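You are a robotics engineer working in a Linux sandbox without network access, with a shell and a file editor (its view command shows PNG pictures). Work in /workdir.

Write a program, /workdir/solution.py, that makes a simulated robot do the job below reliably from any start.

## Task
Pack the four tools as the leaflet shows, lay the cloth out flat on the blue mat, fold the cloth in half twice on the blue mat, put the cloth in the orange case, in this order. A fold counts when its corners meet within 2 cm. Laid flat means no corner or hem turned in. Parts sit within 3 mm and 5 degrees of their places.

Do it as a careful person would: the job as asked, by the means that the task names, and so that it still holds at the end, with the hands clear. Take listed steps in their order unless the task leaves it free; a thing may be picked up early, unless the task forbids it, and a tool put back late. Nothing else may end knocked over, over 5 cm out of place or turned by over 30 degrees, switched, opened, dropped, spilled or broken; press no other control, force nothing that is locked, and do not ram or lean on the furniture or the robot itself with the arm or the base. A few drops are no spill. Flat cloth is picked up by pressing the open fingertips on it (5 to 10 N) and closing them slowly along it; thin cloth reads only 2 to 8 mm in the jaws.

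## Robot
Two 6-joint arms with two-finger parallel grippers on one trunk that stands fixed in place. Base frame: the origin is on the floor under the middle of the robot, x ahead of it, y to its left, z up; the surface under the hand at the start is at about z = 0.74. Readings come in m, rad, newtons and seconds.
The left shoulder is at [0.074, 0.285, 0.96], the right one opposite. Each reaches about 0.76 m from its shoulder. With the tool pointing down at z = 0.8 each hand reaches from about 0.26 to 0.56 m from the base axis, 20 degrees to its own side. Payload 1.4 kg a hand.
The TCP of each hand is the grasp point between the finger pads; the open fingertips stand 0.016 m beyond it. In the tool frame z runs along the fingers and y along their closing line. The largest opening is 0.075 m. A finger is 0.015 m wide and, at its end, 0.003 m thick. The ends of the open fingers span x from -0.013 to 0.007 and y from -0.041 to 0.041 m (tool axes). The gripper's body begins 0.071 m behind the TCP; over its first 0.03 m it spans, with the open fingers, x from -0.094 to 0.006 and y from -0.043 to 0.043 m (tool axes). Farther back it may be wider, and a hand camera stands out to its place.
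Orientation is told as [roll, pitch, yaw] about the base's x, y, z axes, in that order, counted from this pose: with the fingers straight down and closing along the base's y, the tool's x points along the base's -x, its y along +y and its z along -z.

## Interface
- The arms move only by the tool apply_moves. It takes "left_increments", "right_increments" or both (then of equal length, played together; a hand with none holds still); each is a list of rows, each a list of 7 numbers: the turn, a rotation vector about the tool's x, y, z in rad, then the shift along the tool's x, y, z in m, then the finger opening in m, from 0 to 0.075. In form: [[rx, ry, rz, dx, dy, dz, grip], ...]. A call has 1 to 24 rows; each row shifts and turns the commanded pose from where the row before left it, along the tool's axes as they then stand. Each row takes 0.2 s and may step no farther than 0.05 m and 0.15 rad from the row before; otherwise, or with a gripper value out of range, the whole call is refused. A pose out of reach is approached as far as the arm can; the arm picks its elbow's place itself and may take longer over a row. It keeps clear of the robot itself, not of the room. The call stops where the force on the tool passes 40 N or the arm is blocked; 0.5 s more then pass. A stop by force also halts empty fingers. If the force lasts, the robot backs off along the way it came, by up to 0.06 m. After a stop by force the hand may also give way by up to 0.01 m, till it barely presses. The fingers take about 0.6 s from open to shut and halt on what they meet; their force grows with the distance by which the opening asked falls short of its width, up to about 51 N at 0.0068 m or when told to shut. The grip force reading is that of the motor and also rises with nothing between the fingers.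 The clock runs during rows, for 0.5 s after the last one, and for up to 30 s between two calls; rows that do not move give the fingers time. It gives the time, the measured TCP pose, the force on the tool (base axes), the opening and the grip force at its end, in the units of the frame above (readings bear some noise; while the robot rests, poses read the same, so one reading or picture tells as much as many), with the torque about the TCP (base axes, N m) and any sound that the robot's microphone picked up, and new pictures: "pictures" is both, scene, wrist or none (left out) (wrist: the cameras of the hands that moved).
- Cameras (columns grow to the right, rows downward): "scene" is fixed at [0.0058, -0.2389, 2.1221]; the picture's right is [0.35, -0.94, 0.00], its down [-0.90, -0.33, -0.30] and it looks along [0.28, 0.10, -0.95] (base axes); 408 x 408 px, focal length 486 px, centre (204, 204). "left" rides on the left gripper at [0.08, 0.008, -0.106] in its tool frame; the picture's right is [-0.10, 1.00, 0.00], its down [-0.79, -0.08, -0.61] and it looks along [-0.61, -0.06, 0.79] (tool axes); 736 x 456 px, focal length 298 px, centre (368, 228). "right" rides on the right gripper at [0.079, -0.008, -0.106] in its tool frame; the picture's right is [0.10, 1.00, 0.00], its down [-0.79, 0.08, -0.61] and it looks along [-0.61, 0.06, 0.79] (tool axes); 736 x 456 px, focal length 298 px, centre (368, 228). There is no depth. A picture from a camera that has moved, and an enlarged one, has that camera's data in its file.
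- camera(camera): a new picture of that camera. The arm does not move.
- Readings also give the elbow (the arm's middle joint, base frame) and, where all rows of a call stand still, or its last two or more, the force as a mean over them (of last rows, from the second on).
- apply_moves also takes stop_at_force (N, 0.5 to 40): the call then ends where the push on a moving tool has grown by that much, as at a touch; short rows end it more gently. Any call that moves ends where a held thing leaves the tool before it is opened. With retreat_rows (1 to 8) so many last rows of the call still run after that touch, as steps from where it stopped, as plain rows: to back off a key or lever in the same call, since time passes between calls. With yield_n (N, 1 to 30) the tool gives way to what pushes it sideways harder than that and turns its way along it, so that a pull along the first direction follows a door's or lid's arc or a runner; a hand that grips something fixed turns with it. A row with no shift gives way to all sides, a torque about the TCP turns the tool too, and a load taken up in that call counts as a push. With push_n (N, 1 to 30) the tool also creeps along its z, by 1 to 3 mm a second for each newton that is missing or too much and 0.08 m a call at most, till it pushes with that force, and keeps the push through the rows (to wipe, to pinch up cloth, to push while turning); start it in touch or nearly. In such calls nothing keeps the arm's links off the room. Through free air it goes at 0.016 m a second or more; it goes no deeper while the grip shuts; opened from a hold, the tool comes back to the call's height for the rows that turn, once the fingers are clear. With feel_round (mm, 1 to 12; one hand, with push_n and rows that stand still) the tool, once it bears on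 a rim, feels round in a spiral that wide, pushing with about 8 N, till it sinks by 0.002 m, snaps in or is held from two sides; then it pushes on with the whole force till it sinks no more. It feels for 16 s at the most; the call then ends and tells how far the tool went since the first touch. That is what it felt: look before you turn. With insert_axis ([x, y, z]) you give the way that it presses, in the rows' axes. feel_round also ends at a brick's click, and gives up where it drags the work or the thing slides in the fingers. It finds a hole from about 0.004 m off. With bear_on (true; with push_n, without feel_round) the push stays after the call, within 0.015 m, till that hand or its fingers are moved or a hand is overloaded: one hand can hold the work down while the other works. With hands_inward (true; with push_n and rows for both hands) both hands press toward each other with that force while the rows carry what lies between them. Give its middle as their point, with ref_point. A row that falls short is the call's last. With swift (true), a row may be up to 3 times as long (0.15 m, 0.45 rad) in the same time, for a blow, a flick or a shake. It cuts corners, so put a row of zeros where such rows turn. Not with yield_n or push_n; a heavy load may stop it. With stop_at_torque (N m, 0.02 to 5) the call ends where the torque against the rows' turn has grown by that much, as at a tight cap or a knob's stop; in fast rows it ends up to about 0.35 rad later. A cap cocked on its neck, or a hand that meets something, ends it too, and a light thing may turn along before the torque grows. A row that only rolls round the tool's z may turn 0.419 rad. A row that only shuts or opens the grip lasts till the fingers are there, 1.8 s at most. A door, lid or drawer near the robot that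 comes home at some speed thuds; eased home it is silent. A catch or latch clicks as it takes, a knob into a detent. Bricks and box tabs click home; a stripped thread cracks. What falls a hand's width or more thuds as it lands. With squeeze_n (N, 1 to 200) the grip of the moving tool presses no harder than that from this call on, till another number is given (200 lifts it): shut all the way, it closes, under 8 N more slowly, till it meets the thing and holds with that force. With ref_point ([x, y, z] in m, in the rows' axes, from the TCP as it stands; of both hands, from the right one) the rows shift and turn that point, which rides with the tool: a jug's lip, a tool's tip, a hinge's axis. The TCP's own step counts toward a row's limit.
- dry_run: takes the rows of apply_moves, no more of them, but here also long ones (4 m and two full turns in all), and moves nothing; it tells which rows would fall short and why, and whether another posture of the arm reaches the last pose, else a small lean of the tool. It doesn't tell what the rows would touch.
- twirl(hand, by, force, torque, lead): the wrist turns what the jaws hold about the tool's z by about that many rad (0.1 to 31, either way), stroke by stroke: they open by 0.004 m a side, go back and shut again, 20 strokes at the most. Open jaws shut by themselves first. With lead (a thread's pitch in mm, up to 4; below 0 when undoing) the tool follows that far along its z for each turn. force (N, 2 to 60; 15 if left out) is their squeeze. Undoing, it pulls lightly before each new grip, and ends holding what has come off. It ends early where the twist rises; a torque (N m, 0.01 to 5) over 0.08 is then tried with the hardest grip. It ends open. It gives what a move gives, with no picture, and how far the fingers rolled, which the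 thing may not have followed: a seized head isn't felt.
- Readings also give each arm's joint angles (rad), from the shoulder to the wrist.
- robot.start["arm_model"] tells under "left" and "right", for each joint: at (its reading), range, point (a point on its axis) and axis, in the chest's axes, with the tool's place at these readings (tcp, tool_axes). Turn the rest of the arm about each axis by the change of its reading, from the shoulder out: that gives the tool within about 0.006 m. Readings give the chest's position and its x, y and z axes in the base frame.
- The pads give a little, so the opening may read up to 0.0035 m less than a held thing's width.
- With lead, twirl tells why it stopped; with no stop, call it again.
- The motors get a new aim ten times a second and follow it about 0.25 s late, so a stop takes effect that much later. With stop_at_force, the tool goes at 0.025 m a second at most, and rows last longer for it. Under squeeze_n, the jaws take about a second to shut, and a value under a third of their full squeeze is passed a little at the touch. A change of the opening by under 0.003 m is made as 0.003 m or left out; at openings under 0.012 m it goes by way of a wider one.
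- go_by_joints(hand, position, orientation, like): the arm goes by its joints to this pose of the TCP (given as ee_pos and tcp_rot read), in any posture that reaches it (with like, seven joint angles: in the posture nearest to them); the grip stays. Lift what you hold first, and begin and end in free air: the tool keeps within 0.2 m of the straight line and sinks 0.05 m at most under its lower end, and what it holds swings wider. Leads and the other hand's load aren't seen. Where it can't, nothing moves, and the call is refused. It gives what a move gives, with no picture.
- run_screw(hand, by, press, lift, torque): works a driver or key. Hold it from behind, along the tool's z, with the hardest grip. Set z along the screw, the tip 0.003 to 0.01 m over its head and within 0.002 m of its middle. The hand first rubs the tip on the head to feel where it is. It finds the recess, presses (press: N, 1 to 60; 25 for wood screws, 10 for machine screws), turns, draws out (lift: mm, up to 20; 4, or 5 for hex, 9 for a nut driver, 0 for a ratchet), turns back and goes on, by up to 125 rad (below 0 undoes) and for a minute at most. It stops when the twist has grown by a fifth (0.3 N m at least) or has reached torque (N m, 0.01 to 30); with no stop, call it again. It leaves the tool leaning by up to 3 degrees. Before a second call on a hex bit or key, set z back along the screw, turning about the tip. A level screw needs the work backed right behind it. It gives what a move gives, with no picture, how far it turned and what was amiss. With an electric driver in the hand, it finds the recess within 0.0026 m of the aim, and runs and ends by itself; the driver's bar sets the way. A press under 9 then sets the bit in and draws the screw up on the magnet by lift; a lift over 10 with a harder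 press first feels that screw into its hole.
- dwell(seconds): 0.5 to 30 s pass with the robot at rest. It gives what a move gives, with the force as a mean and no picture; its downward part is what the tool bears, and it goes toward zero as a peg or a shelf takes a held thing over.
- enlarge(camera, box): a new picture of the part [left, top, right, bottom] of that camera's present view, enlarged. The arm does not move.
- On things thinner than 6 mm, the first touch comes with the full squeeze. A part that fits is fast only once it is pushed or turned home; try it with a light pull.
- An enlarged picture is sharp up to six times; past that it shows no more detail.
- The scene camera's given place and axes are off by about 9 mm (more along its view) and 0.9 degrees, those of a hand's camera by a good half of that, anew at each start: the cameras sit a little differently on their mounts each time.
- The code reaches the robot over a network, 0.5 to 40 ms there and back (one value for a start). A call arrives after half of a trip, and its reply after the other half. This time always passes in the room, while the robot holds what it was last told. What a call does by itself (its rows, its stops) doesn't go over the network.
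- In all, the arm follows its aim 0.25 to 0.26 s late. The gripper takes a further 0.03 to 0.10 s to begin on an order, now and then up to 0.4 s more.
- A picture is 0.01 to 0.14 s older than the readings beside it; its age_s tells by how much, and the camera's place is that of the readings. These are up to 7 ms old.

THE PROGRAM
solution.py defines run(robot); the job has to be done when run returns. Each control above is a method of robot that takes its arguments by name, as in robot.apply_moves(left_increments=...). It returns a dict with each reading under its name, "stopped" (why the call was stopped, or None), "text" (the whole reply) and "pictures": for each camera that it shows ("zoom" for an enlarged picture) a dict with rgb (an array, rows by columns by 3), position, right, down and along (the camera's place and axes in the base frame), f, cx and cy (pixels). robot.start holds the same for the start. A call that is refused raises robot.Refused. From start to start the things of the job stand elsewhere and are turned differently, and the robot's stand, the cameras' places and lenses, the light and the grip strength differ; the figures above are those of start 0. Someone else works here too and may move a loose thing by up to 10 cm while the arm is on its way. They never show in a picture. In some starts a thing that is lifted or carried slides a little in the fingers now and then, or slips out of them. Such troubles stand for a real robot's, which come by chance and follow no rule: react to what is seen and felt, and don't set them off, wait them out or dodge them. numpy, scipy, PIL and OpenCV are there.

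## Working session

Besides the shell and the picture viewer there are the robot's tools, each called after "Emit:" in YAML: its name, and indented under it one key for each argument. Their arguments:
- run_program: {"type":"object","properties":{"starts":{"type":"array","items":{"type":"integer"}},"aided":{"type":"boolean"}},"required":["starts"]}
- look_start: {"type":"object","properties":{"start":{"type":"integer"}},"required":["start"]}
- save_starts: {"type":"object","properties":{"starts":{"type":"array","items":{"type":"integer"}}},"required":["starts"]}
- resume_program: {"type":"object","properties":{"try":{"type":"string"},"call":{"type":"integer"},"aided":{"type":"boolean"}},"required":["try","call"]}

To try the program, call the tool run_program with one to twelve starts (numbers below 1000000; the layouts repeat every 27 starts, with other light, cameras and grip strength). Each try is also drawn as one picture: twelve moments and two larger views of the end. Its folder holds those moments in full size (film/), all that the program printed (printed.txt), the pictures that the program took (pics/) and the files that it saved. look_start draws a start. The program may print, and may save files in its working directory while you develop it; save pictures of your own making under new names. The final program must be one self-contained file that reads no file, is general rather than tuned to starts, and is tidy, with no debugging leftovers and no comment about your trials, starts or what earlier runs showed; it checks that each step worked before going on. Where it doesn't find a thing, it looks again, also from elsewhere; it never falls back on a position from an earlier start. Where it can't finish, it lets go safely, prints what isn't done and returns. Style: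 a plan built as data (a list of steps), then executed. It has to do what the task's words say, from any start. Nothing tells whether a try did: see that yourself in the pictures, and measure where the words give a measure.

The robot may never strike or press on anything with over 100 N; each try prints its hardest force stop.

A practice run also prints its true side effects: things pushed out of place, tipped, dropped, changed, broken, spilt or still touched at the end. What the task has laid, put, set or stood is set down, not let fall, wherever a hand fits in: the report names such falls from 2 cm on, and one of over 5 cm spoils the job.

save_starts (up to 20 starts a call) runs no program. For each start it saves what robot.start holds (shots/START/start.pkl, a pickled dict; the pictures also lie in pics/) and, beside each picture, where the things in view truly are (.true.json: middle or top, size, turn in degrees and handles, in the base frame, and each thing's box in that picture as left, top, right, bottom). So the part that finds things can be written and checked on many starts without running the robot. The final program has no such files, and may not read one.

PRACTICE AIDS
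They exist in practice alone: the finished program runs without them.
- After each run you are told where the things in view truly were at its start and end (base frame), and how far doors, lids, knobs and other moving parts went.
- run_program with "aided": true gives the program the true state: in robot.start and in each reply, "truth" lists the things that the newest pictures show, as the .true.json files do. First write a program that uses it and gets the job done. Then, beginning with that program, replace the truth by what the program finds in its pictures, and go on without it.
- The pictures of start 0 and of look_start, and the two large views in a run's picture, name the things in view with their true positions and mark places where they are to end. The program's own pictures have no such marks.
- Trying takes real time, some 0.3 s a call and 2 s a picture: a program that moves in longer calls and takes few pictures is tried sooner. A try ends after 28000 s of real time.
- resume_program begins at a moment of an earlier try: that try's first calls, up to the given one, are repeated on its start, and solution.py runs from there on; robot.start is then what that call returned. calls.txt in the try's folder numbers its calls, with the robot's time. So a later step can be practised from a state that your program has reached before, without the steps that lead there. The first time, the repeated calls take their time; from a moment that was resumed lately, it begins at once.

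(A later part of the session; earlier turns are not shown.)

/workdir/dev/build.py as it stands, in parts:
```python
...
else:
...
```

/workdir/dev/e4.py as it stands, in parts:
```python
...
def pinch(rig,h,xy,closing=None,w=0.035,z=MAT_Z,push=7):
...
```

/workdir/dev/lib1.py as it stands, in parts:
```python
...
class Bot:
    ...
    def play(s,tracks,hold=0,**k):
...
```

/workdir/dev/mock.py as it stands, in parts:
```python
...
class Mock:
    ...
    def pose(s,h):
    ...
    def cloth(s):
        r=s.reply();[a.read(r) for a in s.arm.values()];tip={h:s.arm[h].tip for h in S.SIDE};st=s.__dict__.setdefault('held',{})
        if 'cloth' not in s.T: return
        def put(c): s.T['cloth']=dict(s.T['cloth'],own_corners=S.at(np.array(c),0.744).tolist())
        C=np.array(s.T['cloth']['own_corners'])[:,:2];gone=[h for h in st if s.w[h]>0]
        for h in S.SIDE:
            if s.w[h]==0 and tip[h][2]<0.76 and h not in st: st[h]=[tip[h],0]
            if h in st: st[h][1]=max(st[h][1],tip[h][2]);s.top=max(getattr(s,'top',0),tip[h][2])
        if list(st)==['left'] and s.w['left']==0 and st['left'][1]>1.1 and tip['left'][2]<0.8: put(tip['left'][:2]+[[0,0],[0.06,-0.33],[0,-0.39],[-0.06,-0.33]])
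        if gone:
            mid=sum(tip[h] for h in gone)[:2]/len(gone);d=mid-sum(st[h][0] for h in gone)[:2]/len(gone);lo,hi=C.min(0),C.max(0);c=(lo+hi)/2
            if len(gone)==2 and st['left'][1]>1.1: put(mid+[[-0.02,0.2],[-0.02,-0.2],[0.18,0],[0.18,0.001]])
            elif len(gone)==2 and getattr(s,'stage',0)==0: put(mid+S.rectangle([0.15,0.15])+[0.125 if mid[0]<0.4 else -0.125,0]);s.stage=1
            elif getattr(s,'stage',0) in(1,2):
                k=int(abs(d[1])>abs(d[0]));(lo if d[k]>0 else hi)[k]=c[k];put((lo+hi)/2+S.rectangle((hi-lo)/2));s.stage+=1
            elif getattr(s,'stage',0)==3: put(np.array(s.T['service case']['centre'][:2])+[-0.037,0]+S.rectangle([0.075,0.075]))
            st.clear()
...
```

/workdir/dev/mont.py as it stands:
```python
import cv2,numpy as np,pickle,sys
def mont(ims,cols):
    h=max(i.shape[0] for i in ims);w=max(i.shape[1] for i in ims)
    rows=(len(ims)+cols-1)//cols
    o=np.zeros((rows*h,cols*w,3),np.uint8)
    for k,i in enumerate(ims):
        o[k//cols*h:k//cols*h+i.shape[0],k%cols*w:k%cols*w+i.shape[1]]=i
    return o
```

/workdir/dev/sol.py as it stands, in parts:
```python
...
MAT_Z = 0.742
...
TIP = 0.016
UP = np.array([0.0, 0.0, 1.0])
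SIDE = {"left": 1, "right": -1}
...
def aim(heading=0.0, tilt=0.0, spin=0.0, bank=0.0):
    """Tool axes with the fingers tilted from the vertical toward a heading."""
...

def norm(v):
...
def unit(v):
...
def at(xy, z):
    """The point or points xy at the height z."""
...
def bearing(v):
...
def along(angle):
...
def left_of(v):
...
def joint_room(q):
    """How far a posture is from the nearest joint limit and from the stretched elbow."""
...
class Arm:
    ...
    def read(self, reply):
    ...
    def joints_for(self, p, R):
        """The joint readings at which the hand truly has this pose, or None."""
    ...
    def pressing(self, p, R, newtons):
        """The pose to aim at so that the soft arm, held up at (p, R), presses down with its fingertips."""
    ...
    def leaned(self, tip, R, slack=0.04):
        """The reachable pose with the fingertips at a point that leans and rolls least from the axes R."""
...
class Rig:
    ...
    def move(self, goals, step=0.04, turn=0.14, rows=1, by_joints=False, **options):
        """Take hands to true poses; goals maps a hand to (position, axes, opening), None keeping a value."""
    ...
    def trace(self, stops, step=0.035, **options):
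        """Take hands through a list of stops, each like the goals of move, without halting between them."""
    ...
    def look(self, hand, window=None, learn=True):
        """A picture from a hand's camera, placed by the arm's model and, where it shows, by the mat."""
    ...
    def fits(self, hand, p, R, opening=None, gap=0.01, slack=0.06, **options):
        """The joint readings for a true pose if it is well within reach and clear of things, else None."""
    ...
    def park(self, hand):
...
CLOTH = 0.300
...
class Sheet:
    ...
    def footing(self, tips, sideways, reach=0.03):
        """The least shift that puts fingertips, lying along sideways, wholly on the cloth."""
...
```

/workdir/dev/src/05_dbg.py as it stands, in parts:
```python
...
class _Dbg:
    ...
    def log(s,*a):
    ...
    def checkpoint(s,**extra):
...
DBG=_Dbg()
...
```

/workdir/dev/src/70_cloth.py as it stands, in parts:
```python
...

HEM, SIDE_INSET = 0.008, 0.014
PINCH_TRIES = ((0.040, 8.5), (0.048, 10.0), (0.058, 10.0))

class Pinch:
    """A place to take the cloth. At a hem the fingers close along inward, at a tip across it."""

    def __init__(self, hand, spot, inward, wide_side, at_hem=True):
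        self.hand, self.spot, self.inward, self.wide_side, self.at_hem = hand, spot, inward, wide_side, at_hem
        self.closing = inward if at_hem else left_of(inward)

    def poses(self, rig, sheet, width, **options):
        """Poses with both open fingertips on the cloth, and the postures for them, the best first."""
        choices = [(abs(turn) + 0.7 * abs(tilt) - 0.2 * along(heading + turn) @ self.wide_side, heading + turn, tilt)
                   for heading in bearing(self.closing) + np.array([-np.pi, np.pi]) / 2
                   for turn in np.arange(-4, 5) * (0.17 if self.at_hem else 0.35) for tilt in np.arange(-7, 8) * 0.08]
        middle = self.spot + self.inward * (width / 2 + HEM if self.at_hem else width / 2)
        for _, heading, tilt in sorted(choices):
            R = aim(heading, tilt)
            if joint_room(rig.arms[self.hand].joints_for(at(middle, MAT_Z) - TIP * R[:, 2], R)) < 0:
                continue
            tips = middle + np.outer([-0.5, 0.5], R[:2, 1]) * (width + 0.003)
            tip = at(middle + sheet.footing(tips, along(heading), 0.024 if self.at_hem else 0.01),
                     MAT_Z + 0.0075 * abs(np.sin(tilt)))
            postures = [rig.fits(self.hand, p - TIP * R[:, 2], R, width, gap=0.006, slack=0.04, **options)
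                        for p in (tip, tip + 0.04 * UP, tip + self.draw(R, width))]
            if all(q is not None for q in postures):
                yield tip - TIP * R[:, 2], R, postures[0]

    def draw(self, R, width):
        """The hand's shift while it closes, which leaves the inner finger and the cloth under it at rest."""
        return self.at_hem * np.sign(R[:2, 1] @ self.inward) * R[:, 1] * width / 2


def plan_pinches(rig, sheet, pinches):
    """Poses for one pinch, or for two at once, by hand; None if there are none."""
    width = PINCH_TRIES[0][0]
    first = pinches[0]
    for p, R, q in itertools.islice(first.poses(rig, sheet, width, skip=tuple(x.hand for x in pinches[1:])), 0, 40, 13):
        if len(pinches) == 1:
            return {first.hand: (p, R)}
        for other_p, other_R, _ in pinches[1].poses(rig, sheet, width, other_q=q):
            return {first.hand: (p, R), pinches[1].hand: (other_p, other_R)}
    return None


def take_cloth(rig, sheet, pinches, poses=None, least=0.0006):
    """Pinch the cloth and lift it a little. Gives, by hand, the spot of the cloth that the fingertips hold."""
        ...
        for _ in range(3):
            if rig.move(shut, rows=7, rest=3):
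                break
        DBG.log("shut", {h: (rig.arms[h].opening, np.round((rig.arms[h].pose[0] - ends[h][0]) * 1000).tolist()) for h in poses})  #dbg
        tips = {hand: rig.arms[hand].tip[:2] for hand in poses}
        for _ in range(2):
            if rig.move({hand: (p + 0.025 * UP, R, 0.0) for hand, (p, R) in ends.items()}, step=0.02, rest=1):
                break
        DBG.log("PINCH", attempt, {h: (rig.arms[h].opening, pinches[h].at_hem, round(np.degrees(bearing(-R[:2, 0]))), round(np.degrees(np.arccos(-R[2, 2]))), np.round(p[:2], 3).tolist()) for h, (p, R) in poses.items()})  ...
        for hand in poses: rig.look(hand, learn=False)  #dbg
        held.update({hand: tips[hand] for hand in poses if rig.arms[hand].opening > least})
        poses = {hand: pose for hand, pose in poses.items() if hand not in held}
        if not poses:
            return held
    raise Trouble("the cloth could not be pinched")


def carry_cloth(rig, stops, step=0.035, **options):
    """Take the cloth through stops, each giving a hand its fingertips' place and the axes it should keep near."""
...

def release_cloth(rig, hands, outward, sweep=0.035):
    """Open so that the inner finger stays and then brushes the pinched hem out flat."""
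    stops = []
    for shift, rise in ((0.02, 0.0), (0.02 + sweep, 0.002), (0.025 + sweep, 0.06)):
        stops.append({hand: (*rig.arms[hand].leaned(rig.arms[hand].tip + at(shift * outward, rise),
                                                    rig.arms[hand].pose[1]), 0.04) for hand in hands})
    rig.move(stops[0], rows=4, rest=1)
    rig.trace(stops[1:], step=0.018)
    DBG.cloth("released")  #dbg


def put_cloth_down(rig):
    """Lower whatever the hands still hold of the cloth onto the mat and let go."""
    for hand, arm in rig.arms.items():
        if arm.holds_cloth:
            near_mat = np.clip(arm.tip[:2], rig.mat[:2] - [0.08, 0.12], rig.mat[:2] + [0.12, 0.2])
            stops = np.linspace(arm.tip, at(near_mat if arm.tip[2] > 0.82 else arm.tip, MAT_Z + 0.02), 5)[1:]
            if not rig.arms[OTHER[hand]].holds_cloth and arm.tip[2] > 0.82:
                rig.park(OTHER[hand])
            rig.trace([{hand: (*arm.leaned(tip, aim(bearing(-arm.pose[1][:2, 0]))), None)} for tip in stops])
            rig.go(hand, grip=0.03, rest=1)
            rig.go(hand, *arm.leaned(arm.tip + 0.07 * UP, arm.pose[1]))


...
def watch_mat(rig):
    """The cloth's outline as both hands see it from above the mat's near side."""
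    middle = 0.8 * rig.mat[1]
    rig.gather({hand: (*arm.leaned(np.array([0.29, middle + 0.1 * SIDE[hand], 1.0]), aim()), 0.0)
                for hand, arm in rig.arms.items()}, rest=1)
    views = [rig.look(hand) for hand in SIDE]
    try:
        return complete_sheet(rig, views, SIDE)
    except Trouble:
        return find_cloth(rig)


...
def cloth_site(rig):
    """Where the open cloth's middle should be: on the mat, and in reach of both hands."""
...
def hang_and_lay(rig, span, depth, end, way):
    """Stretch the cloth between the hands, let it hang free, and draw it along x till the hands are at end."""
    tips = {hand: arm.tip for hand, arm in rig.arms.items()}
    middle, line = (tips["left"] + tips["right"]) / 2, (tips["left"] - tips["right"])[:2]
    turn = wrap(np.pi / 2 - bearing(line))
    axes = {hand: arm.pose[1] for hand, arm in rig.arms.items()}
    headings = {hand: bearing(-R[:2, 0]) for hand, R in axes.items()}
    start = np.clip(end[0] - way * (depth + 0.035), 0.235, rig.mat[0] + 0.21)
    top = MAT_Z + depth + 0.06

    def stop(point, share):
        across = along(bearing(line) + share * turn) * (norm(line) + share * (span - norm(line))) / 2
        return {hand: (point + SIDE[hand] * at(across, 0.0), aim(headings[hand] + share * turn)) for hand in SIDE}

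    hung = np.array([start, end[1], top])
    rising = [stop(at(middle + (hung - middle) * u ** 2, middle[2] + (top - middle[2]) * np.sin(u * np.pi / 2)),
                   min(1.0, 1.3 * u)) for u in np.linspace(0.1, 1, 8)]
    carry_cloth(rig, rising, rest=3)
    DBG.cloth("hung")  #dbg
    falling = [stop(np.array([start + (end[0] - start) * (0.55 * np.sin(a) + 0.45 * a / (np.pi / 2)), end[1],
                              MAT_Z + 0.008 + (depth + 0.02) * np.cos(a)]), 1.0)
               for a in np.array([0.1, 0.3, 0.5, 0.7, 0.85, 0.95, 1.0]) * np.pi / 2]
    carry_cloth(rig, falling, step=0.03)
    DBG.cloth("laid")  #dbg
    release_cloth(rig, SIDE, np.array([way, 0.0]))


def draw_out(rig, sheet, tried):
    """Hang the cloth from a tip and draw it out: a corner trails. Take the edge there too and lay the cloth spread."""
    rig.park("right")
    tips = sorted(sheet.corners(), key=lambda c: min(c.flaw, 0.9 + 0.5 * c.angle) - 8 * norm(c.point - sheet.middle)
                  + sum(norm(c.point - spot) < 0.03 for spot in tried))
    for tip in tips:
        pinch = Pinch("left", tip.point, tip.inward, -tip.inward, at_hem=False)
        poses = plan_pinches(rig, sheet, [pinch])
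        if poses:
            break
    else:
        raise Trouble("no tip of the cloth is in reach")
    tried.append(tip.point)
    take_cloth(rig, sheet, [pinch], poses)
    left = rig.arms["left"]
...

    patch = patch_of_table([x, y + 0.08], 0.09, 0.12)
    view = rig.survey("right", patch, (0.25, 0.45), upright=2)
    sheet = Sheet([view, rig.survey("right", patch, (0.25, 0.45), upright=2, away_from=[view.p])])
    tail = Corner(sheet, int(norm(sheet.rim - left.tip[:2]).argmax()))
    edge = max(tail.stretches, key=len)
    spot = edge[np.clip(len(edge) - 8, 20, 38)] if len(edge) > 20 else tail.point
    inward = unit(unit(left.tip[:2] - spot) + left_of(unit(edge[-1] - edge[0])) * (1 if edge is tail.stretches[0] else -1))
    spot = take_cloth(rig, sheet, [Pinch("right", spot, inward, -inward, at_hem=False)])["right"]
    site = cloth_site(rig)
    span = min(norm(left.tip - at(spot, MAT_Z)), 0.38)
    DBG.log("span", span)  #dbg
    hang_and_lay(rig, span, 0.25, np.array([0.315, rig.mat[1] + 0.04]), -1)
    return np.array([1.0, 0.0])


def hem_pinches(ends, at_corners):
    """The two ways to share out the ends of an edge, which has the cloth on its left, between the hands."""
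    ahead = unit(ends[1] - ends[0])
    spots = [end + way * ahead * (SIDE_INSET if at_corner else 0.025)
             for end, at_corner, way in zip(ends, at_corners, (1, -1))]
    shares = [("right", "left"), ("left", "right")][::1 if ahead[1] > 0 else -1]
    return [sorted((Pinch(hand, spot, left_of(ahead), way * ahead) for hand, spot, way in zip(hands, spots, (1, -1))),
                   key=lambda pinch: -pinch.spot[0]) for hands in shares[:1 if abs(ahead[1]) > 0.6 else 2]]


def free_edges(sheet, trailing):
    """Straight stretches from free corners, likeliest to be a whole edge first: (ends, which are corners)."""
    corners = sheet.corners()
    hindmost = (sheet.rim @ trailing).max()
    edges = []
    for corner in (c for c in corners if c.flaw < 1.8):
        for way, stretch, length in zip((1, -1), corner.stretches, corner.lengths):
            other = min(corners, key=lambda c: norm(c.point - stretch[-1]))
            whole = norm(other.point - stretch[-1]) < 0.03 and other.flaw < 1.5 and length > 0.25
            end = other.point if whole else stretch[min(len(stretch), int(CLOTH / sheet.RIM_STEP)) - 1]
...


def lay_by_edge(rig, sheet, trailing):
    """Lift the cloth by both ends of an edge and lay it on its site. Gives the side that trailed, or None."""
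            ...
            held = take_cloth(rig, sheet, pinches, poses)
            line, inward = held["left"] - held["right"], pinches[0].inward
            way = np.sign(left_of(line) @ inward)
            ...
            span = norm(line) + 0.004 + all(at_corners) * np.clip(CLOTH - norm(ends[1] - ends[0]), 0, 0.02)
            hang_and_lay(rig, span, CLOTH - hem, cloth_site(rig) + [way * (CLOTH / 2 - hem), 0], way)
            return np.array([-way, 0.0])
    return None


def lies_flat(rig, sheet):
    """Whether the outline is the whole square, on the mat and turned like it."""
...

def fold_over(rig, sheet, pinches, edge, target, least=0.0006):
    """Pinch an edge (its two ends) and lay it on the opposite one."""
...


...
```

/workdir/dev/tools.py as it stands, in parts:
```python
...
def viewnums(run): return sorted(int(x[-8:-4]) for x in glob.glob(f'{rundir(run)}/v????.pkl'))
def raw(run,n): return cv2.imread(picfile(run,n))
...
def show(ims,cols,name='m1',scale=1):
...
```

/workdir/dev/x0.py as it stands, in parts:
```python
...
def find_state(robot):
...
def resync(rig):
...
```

View /workdir/dev/m1.png

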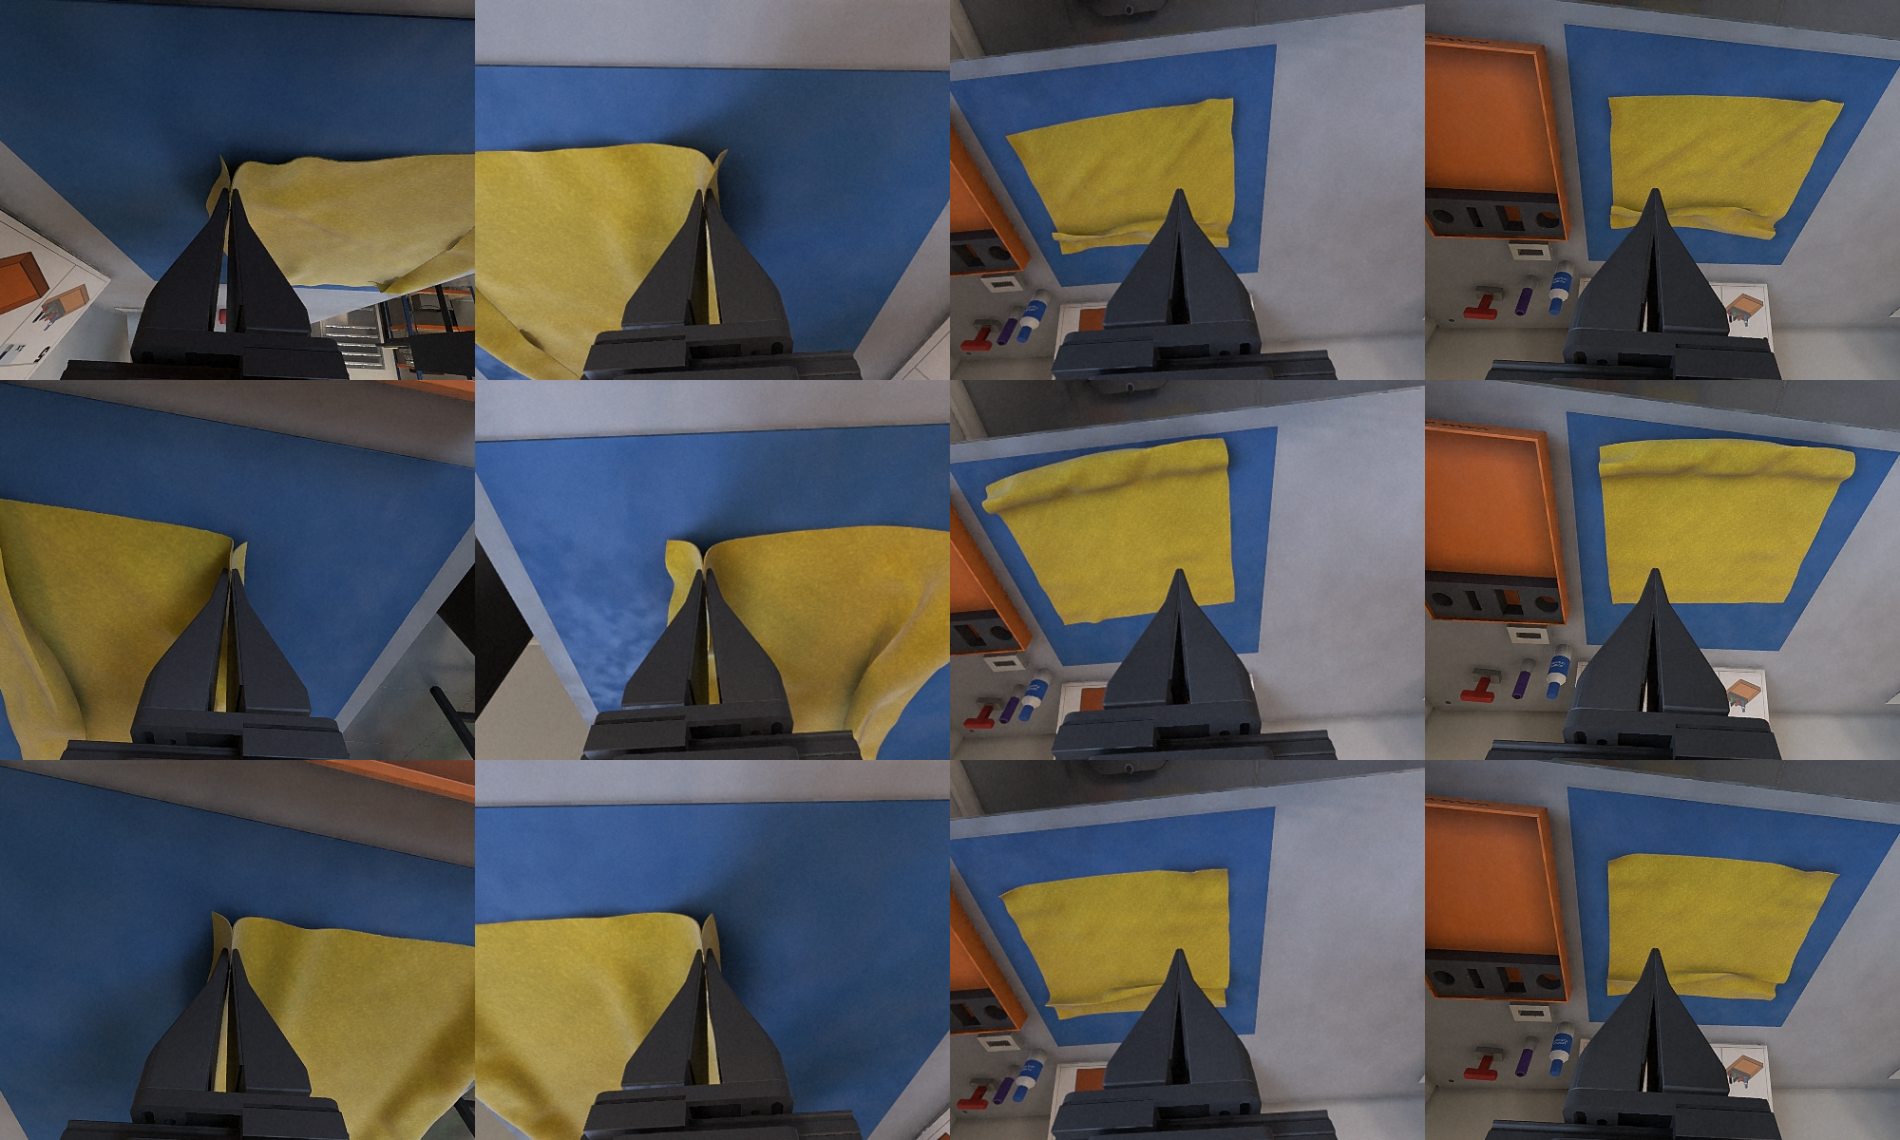

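```bash
cd /workdir/dev; python - <<'E'
f='src/70_cloth.py';s=open(f).read()
def sub(a,b):
    global s
    assert s.count(a)==1,(a,s.count(a));s=s.replace(a,b)
def between(a,b,new):
    global s
    i=s.index(a);j=s.index(b,i) if b else len(s);s=s[:i]+new+s[j:]
sub('HEM, SIDE_INSET = 0.008, 0.014','HEM, INSET = 0.008, 0.014')
between('class Pinch','def plan_pinches','''class Pinch:
    """A place to take the cloth, closing along a line give or take play.

    From a side, the outer finger stands just inside spot and does all the closing; else spot is their middle.
    """

    def __init__(self, hand, spot, closing, wide_side, from_side=False, play=0.6):
        self.hand, self.spot, self.closing, self.wide_side = hand, spot, closing, wide_side
        self.from_side, self.play = from_side, play

    def poses(self, rig, sheet, width, **options):
        """Poses with both open fingertips on the cloth, and the postures for them, the best first."""
        choices = [(abs(turn) + 0.7 * abs(tilt) - 0.2 * along(heading + turn) @ self.wide_side, heading + turn, tilt)
                   for heading in bearing(self.closing) + np.array([-np.pi, np.pi]) / 2
                   for turn in np.linspace(-1, 1, 9) * self.play for tilt in np.arange(-7, 8) * 0.08]
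        middle = self.spot + self.from_side * self.closing * (width / 2 + HEM)
        for _, heading, tilt in sorted(choices):
            R = aim(heading, tilt)
            if joint_room(rig.arms[self.hand].joints_for(at(middle, MAT_Z) - TIP * R[:, 2], R)) < 0:
                continue
            tips = middle + np.outer([-0.5, 0.5], R[:2, 1]) * (width + 0.003)
            tip = at(middle + sheet.footing(tips, along(heading), 0.024 if self.from_side else 0.01),
                     MAT_Z + 0.0075 * abs(np.sin(tilt)))
            postures = [rig.fits(self.hand, p - TIP * R[:, 2], R, width, gap=0.006, slack=0.04, **options)
                        for p in (tip, tip + 0.04 * UP, tip + self.draw(R, width))]
            if all(q is not None for q in postures):
                yield tip - TIP * R[:, 2], R, postures[0]

    def draw(self, R, width):
        """The hand's shift while it closes, which leaves the inner finger and the cloth under it at rest."""
        return self.from_side * np.sign(R[:2, 1] @ self.closing) * R[:, 1] * width / 2


''')
sub('pinches[h].at_hem,','pinches[h].from_side,')
between('def release_cloth','def put_cloth_down','''def topple_ridge(rig, hands, outward):
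    """Open so that the inner finger stays and then brushes the pinched ridge over."""
    stops = []
    for shift, rise in ((0.02, 0.0), (0.045, 0.006), (0.05, 0.06)):
        stops.append({hand: (*rig.arms[hand].leaned(rig.arms[hand].tip + at(shift * outward, rise),
                                                    rig.arms[hand].pose[1]), 0.04) for hand in hands})
    rig.move(stops[0], rows=4, rest=1)
    rig.trace(stops[1:], step=0.018)
    DBG.cloth("released")  #dbg


def spread_corners(rig, way, width=0.052, force=7.0):
    """Press the pinched corners down and open, so that the outer fingers draw them out flat."""
    stops = [{}, {}, {}]
    for hand, arm in rig.arms.items():
        outward = np.array([0.12 * way, SIDE[hand], 0.0])
        tip = at(arm.tip, MAT_Z)
        tilt = next((t for t in np.arange(0, 0.6, 0.04) if min(joint_room(arm.joints_for(
            tip + shift - TIP * aim(0, t)[:, 2], aim(0, t))) for shift in (0, outward * width / 2)) > 0.04), 0.6)
        R = aim(0, tilt)
        p = tip - TIP * R[:, 2] + 0.0075 * np.sin(tilt) * UP
        stops[0][hand] = (*arm.pressing(p, R, force), 0.0)
        stops[1][hand] = (*arm.pressing(p + outward * width / 2, R, force), width)
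        stops[2][hand] = (*arm.leaned(tip + outward * width / 2 + 0.06 * UP, R), width)
    rig.move(stops[0], step=0.012, rest=1)
    for hand in SIDE: rig.look(hand, learn=False)  #dbg
    rig.move(stops[1], rows=8, rest=2)
    for hand in SIDE: rig.look(hand, learn=False)  #dbg
    rig.move(stops[2], step=0.025)
    DBG.cloth("released")  #dbg


''')
sub('''    carry_cloth(rig, falling, step=0.03)
    DBG.cloth("laid")  #dbg
    release_cloth(rig, SIDE, np.array([way, 0.0]))
''','''    carry_cloth(rig, falling, step=0.03)
    DBG.cloth("laid")  #dbg
''')
sub('Pinch("left", tip.point, tip.inward, -tip.inward, at_hem=False)','Pinch("left", tip.point + 0.02 * tip.inward, left_of(tip.inward), -tip.inward, play=1.4)')
sub('Pinch("right", spot, inward, -inward, at_hem=False)','Pinch("right", spot + 0.02 * inward, left_of(inward), -inward, play=1.4)')
sub('''rig.mat[1] + 0.04]), -1)
''','''rig.mat[1] + 0.04]), -1)
    topple_ridge(rig, SIDE, np.array([-1.0, 0.0]))
''')
between('def hem_pinches','def free_edges','''def hem_pinches(ends, at_corners):
    """The ways to share out the ends of an edge, which has the cloth on its left, between the hands."""
    ahead = unit(ends[1] - ends[0])
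    spots = [end + INSET * left_of(ahead) + way * ahead * (0.0 if at_corner else 0.01)
             for end, at_corner, way in zip(ends, at_corners, (1, -1))]
    shares = [(("right", "left"), -1), (("left", "right"), 1)][::1 if ahead[1] > 0 else -1]
    return [sorted((Pinch(hand, spot, way * ahead, facing * left_of(ahead), from_side=True)
                    for hand, spot, way in zip(hands, spots, (1, -1))), key=lambda pinch: -pinch.spot[0])
            for hands, facing in shares[:1 if abs(ahead[1]) > 0.6 else 2]]


''')
sub('line, inward = held["left"] - held["right"], pinches[0].inward','line, inward = held["left"] - held["right"], left_of(unit(ends[1] - ends[0]))')
sub('''0], way)
            return''','''0], way)
            spread_corners(rig, way)
            return''')
between('def fold_over',None,'''def lift_and_lay(rig, held, depth, ends, way, floor=MAT_Z + 0.008):
    """Lift the cloth by a ridge till it hangs free, and draw it out along way till the hands are at ends."""
    axes = {hand: aim(bearing(-rig.arms[hand].pose[1][:2, 0])) for hand in held}
    starts = {hand: ends[hand] - way * (depth + 0.03) for hand in held}
    top = MAT_Z + depth + 0.035
    carry_cloth(rig, [{hand: (at(held[hand] + u * (starts[hand] - held[hand]), z), axes[hand]) for hand in held}
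                      for u, z in ((0, MAT_Z + depth / 2), (0, top), (1, top))], step=0.025, rest=3)
    DBG.cloth("hung")  #dbg
    for hand in SIDE: rig.look(hand, learn=False)  #dbg
    carry_cloth(rig, [{hand: (at(starts[hand] + (ends[hand] - starts[hand]) * (0.55 * np.sin(a) + 0.9 * a / np.pi),
                                 floor + (depth + 0.01) * np.cos(a)), axes[hand]) for hand in held}
                      for a in np.array([0.1, 0.3, 0.5, 0.7, 0.85, 1.0]) * np.pi / 2], step=0.02)
    DBG.cloth("laid")  #dbg
    topple_ridge(rig, held, way)


def fold_once(rig, sheet):
    frame = sheet.frame()
    middles = {"right": frame[:2].mean(0), "left": frame[2:].mean(0)}
    across = unit(middles["left"] - middles["right"])
    pinches = [Pinch(hand, middles[hand] - SIDE[hand] * (INSET + 0.004) * across, left_of(across),
                     -SIDE[hand] * across, play=0.15) for hand in SIDE]
    held = take_cloth(rig, sheet, pinches)
    span, site = norm(held["left"] - held["right"]) + 0.004, cloth_site(rig)
    ends = {hand: np.array([0.47, site[1] + SIDE[hand] * span / 2]) for hand in SIDE}
    lift_and_lay(rig, held, CLOTH / 2 - 0.015, ends, np.array([1.0, 0.0]))
    return watch_mat(rig)


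def fold_again(rig, sheet):
    frame = sheet.frame()
    across = unit(frame[2:].mean(0) - frame[:2].mean(0))
    rig.park("left")
    held = take_cloth(rig, sheet, [Pinch("right", frame.mean(0), across, -left_of(across), play=0.1)])
    lift_and_lay(rig, held, CLOTH / 2 - 0.015, {"right": np.array([0.41, rig.mat[1] - 0.09])}, np.array([0.0, -1.0]),
                 MAT_Z + 0.012)
    return watch_mat(rig)


''')
sub('middle + 0.1 * SIDE[hand], 1.0]), aim())','middle + 0.115 * SIDE[hand], 1.0]), aim())')
sub('np.array([0.29, middle','np.array([0.31, middle')
open(f,'w').write(s)
E
cat > e11.py <<'E'
def run(robot):
    rig,_=find_state(robot);DBG.n-=1;resync(rig)
    sheet=watch_mat(rig);tr=np.array([1.0,0])
    for i in range(2):
        tr=lay_by_edge(rig,sheet,tr);sheet=watch_mat(rig);DBG.log('flat',lies_flat(rig,sheet));DBG.checkpoint()
    sheet=fold_once(rig,sheet);DBG.checkpoint()
    sheet=fold_again(rig,sheet);DBG.checkpoint()
E
sed -i "s/\[0.125 if mid\[0\]<0.4 else -0.125,0\]);s.stage=1/[0.135 if mid[0]<0.4 else -0.135,0]);s.stage=0/; s/elif len(gone)==2 and getattr(s,'stage',0)==0/elif len(gone)==2 and st['left'][1]>1.0/; s/elif getattr(s,'stage',0) in(1,2):/elif (hi-lo).max()>0.2:/; s/k=int(abs(d\[1\])>abs(d\[0\]));(lo if d\[k\]>0 else hi)\[k\]=c\[k\];put((lo+hi)\/2+S.rectangle((hi-lo)\/2));s.stage+=1/put(mid+[-0.075,0]+S.rectangle([0.075,0.15]) if len(gone)==2 else mid+[0,0.075]+S.rectangle([0.075,0.075]))/; s/elif getattr(s,'stage',0)==3: put/else: put/" mock.py
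python build.py x0.py e11.py && python mock.py 012_start21:75; grep -v -E "register|viewp|travel" /tmp/mock/dbg.txt | cut -c1-200 | head -50
```

```text
r/runs/012_start21/state0075.pkl
012_start21:75 sim 103 cpu 3
[81 6s 1r] edge [[0.583, -0.079], [0.552, 0.227]] [np.True_, True]
[85 13s 1r] pressed {'right': [-6.0, -2.0, -2.0], 'left': [-3.0, -0.0, -0.0]}
[86 15s 1r] shut {'right': (0.002, [-5.0, -4.0, -2.0]), 'left': (0.002, [-3.0, 2.0, -0.0])}
[87 17s 1r] PINCH 0 {'right': (0.002, True, 6, 23, [0.56, -0.054]), 'left': (0.002, True, 6, 5, [0.54, 0.197])}
[90 21s 1r] cloth hung [[342, 193, 743], [556, 229, 743], [585, -75, 751], [365, -80, 744]] 0.83 0.767
[91 25s 1r] cloth laid [[342, 193, 743], [556, 229, 743], [585, -75, 751], [365, -80, 744]] 0.83 0.767
[98 31s 1r] cloth released [[270, -100, 744], [570, -100, 744], [570, 200, 744], [270, 200, 744]] 0.83 0.767
[101 33s 1r] flat? [0.301 0.299 0.301 0.299] [0.003 0.003 0.003 0.002] 1.002 -0.01 0.0
[101 33s 1r] flat True
[102 34s 1r] checkpoint 102
[102 34s 1r] edge [[0.271, 0.197], [0.273, -0.098]] [np.True_, True]
[106 37s 1r] pressed {'right': [-1.0, -2.0, 0.0], 'left': [-0.0, 1.0, 0.0]}
[107 40s 1r] shut {'right': (0.002, [-1.0, -2.0, 0.0]), 'left': (0.002, [-0.0, 1.0, -0.0])}
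[108 41s 1r] PINCH 0 {'right': (0.002, True, 0, 0, [0.287, -0.07]), 'left': (0.002, True, 0, 0, [0.285, 0.17])}
[111 45s 1r] cloth hung [[270, -100, 744], [570, -100, 744], [570, 200, 744], [270, 200, 744]] 0.83 0.767
[112 50s 1r] cloth laid [[270, -100, 744], [570, -100, 744], [570, 200, 744], [270, 200, 744]] 0.83 0.767
[119 54s 1r] cloth released [[269, -100, 744], [569, -100, 744], [569, 200, 744], [269, 200, 744]] 0.83 0.767
[122 56s 2r] flat? [0.3 0.3 0.3 0.3] [0.003 0.004 0.004 0.003] 0.998 -0.01 0.0
[122 56s 2r] flat True
[123 57s 2r] checkpoint 123
[127 61s 2r] pressed {'left': [-3.0, 0.0, -0.0], 'right': [-3.0, -1.0, -0.0]}
[128 64s 2r] shut {'left': (0.002, [-3.0, 0.0, -0.0]), 'right': (0.002, [-3.0, -1.0, -0.0])}
[129 65s 2r] PINCH 0 {'left': (0.002, False, -90, 0, [0.42, 0.182]), 'right': (0.002, False, 90, 0, [0.42, -0.082])}
[132 69s 2r] cloth hung [[269, -100, 744], [569, -100, 744], [569, 200, 744], [269, 200, 744]] 0.83 0.767
[135 72s 2r] cloth laid [[269, -100, 744], [569, -100, 744], [569, 200, 744], [269, 200, 744]] 0.83 0.767
[137 75s 2r] cloth released [[339, -100, 744], [489, -100, 744], [489, 200, 744], [339, 200, 744]] 0.83 0.767
[141 79s 2r] checkpoint 141
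[145 86s 2r] pressed {'right': [-2.0, -3.0, -1.0]}
[146 89s 2r] shut {'right': (0.002, [-2.0, -3.0, -1.0])}
[147 90s 2r] PINCH 0 {'right': (0.002, False, 0, 5, [0.413, 0.051])}
[148 90s 2r] tight -0.001 {'right': [0.406, 0.13, 0.927]}
[149 93s 2r] cloth hung [[339, -100, 744], [489, -100, 744], [489, 200, 744], [339, 200, 744]] 0.83 0.767
[152 97s 2r] cloth laid [[339, -100, 744], [489, -100, 744], [489, 200, 744], [339, 200, 744]] 0.83 0.767
[154 100s 2r] cloth released [[334, -47, 744], [484, -47, 744], [484, 103, 744], [334, 103, 744]] 0.83 0.767
[158 103s 3r] checkpoint 158
```

Emit:
resume_program:
  try: "012_start21"
  call: 74
  aided: true

```text
start 21: the program ran to its end; ended at 222 s after 89 calls; force stops 0; side effects: none; picture: runs/018_start21/film.png
truly, at the start (base frame, m): screen spray middle [0.677, -0.191, 0.793], turned -82.0 degrees; module puller middle [0.771, -0.362, 0.772], turned -9.0 degrees; dusting brush middle [0.511, -0.464, 0.785], turned 25.0 degrees; pocket torch middle [0.724, -0.267, 0.782], turned -36.0 degrees; cloth middle [0.405, 0.409, 0.759], its own corners [[0.278, 0.442, 0.745], [0.349, 0.39, 0.741], [0.469, 0.353, 0.741], [0.425, 0.484, 0.752]], 26% lying open; blue mat top [0.46, 0.06, 0.742], turned -90.0 degrees; orange case top [0.388, -0.275, 0.744], turned -90.0 degrees; service case middle [0.425, -0.275, 0.758], turned -90.0 degrees; brush holder middle [0.62, -0.245, 0.749], turned -90.0 degrees
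truly, at the end (base frame, m): screen spray middle [0.677, -0.191, 0.793], turned -82.0 degrees; module puller middle [0.771, -0.362, 0.772], turned -9.0 degrees; dusting brush middle [0.511, -0.464, 0.785], turned 25.0 degrees; pocket torch middle [0.724, -0.267, 0.782], turned -36.0 degrees; cloth middle [0.414, 0.052, 0.759], its own corners [[0.34, 0.099, 0.743], [0.45, 0.134, 0.743], [0.467, 0.016, 0.745], [0.356, 0.127, 0.743]], 21% lying open; orange case top [0.388, -0.275, 0.744], turned -90.0 degrees; service case middle [0.425, -0.275, 0.758], turned -90.0 degrees; brush holder middle [0.62, -0.245, 0.749], turned -90.0 degrees
r/runs/012_start21/state0075.pkl
```

```bash
cd /workdir/dev; cat > q1.py <<'E'
from tools import *
r='018_start21';log(r,'flat|PINCH|TROUB|!!|cloth|edge|shut',w=170)
ns=viewnums(r);print(ns)
show([raw(r,n)[0:400,90:650] for n in ns if n>86],7,scale=0.5)
E
python q1.py | head -60
```

```text
79 edge [[.588 -.078] [.552 .223]] [True np.True_]
84 shut {right: (.0065 [-3.0 -14.0 -1.0]) left: (.0 [-3.0 9.0 1.0])}
85 !! STOP 4 (left hand): the held thing left the tool
86 PINCH 0 {right: (.0019 True 7 23 [.565 -.051]) left: (.0 True 7 5 [.539 .194])}
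92 shut {left: (.0019 [-4.0 16.0 1.0])}
93 PINCH 1 {left: (.0019 True 7 5 [.541 .19])}
95 cloth hung [[212 194 818] [268 162 1074] [259 -61 1084] [207 -104 839]] .14 1.102
96 cloth laid [[364 200 743] [578 159 743] [572 -60 753] [359 -110 751]] .62 .775
103 cloth released [[364 200 743] [562 166 743] [573 -90 745] [359 -110 751]] .64 .775
106 flat? [.22 .313 .22 .313] [.008 .03 .018 .005] .692 -.031 -.03
106 flat False
107 edge [[.369 .196] [.364 -.107]] [True np.True_]
112 shut {left: (.0019 [-1.0 9.0 1.0]) right: (.0019 [-1.0 -9.0 1.0])}
113 PINCH 0 {left: (.0019 True -1 0 [.382 .168]) right: (.0019 True -1 0 [.378 -.079])}
116 cloth hung [[607 157 1066] [593 171 861] [611 -107 849] [602 -68 1065]] .12 1.113
117 cloth laid [[275 172 743] [480 172 743] [488 -101 745] [271 -75 746]] .63 .782
124 cloth released [[278 205 743] [480 172 743] [488 -101 745] [271 -96 743]] .67 .782
127 flat? [.243 .302 .243 .302] [.007 .026 .025 .005] .709 -.01 -.01
127 flat False
133 shut {left: (.0019 [.0 2.0 1.0]) right: (.0014 [-4.0 -2.0 1.0])}
134 PINCH 0 {left: (.0019 False -91 0 [.394 .177]) right: (.0008 False 89 0 [.381 -.073])}
137 cloth hung [[320 180 743] [312 176 825] [310 -91 815] [290 -117 758]] .13 .93
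140 cloth laid [[318 178 743] [428 177 758] [442 -87 743] [320 -106 743]] .49 .777
142 cloth released [[318 178 743] [428 180 758] [440 -86 744] [321 -107 743]] .52 .773
151 shut {right: (.0016 [-1.0 -.0 -.0])}
152 PINCH 0 {right: (.0016 False 0 5 [.414 .041])}
154 cloth hung [[358 138 763] [454 159 751] [463 11 743] [370 122 743]] .15 .931
157 cloth laid [[339 96 743] [450 134 743] [466 16 745] [355 127 743]] .2 .795
159 cloth released [[340 99 743] [450 134 743] [467 16 745] [356 127 743]] .21 .795
[78, 79, 81, 82, 87, 88, 90, 94, 98, 99, 101, 102, 105, 106, 109, 110, 114, 115, 119, 120, 122, 123, 126, 127, 130, 131, 135, 136, 138, 139, 144, 145, 149, 153, 155, 156, 161, 162]
```

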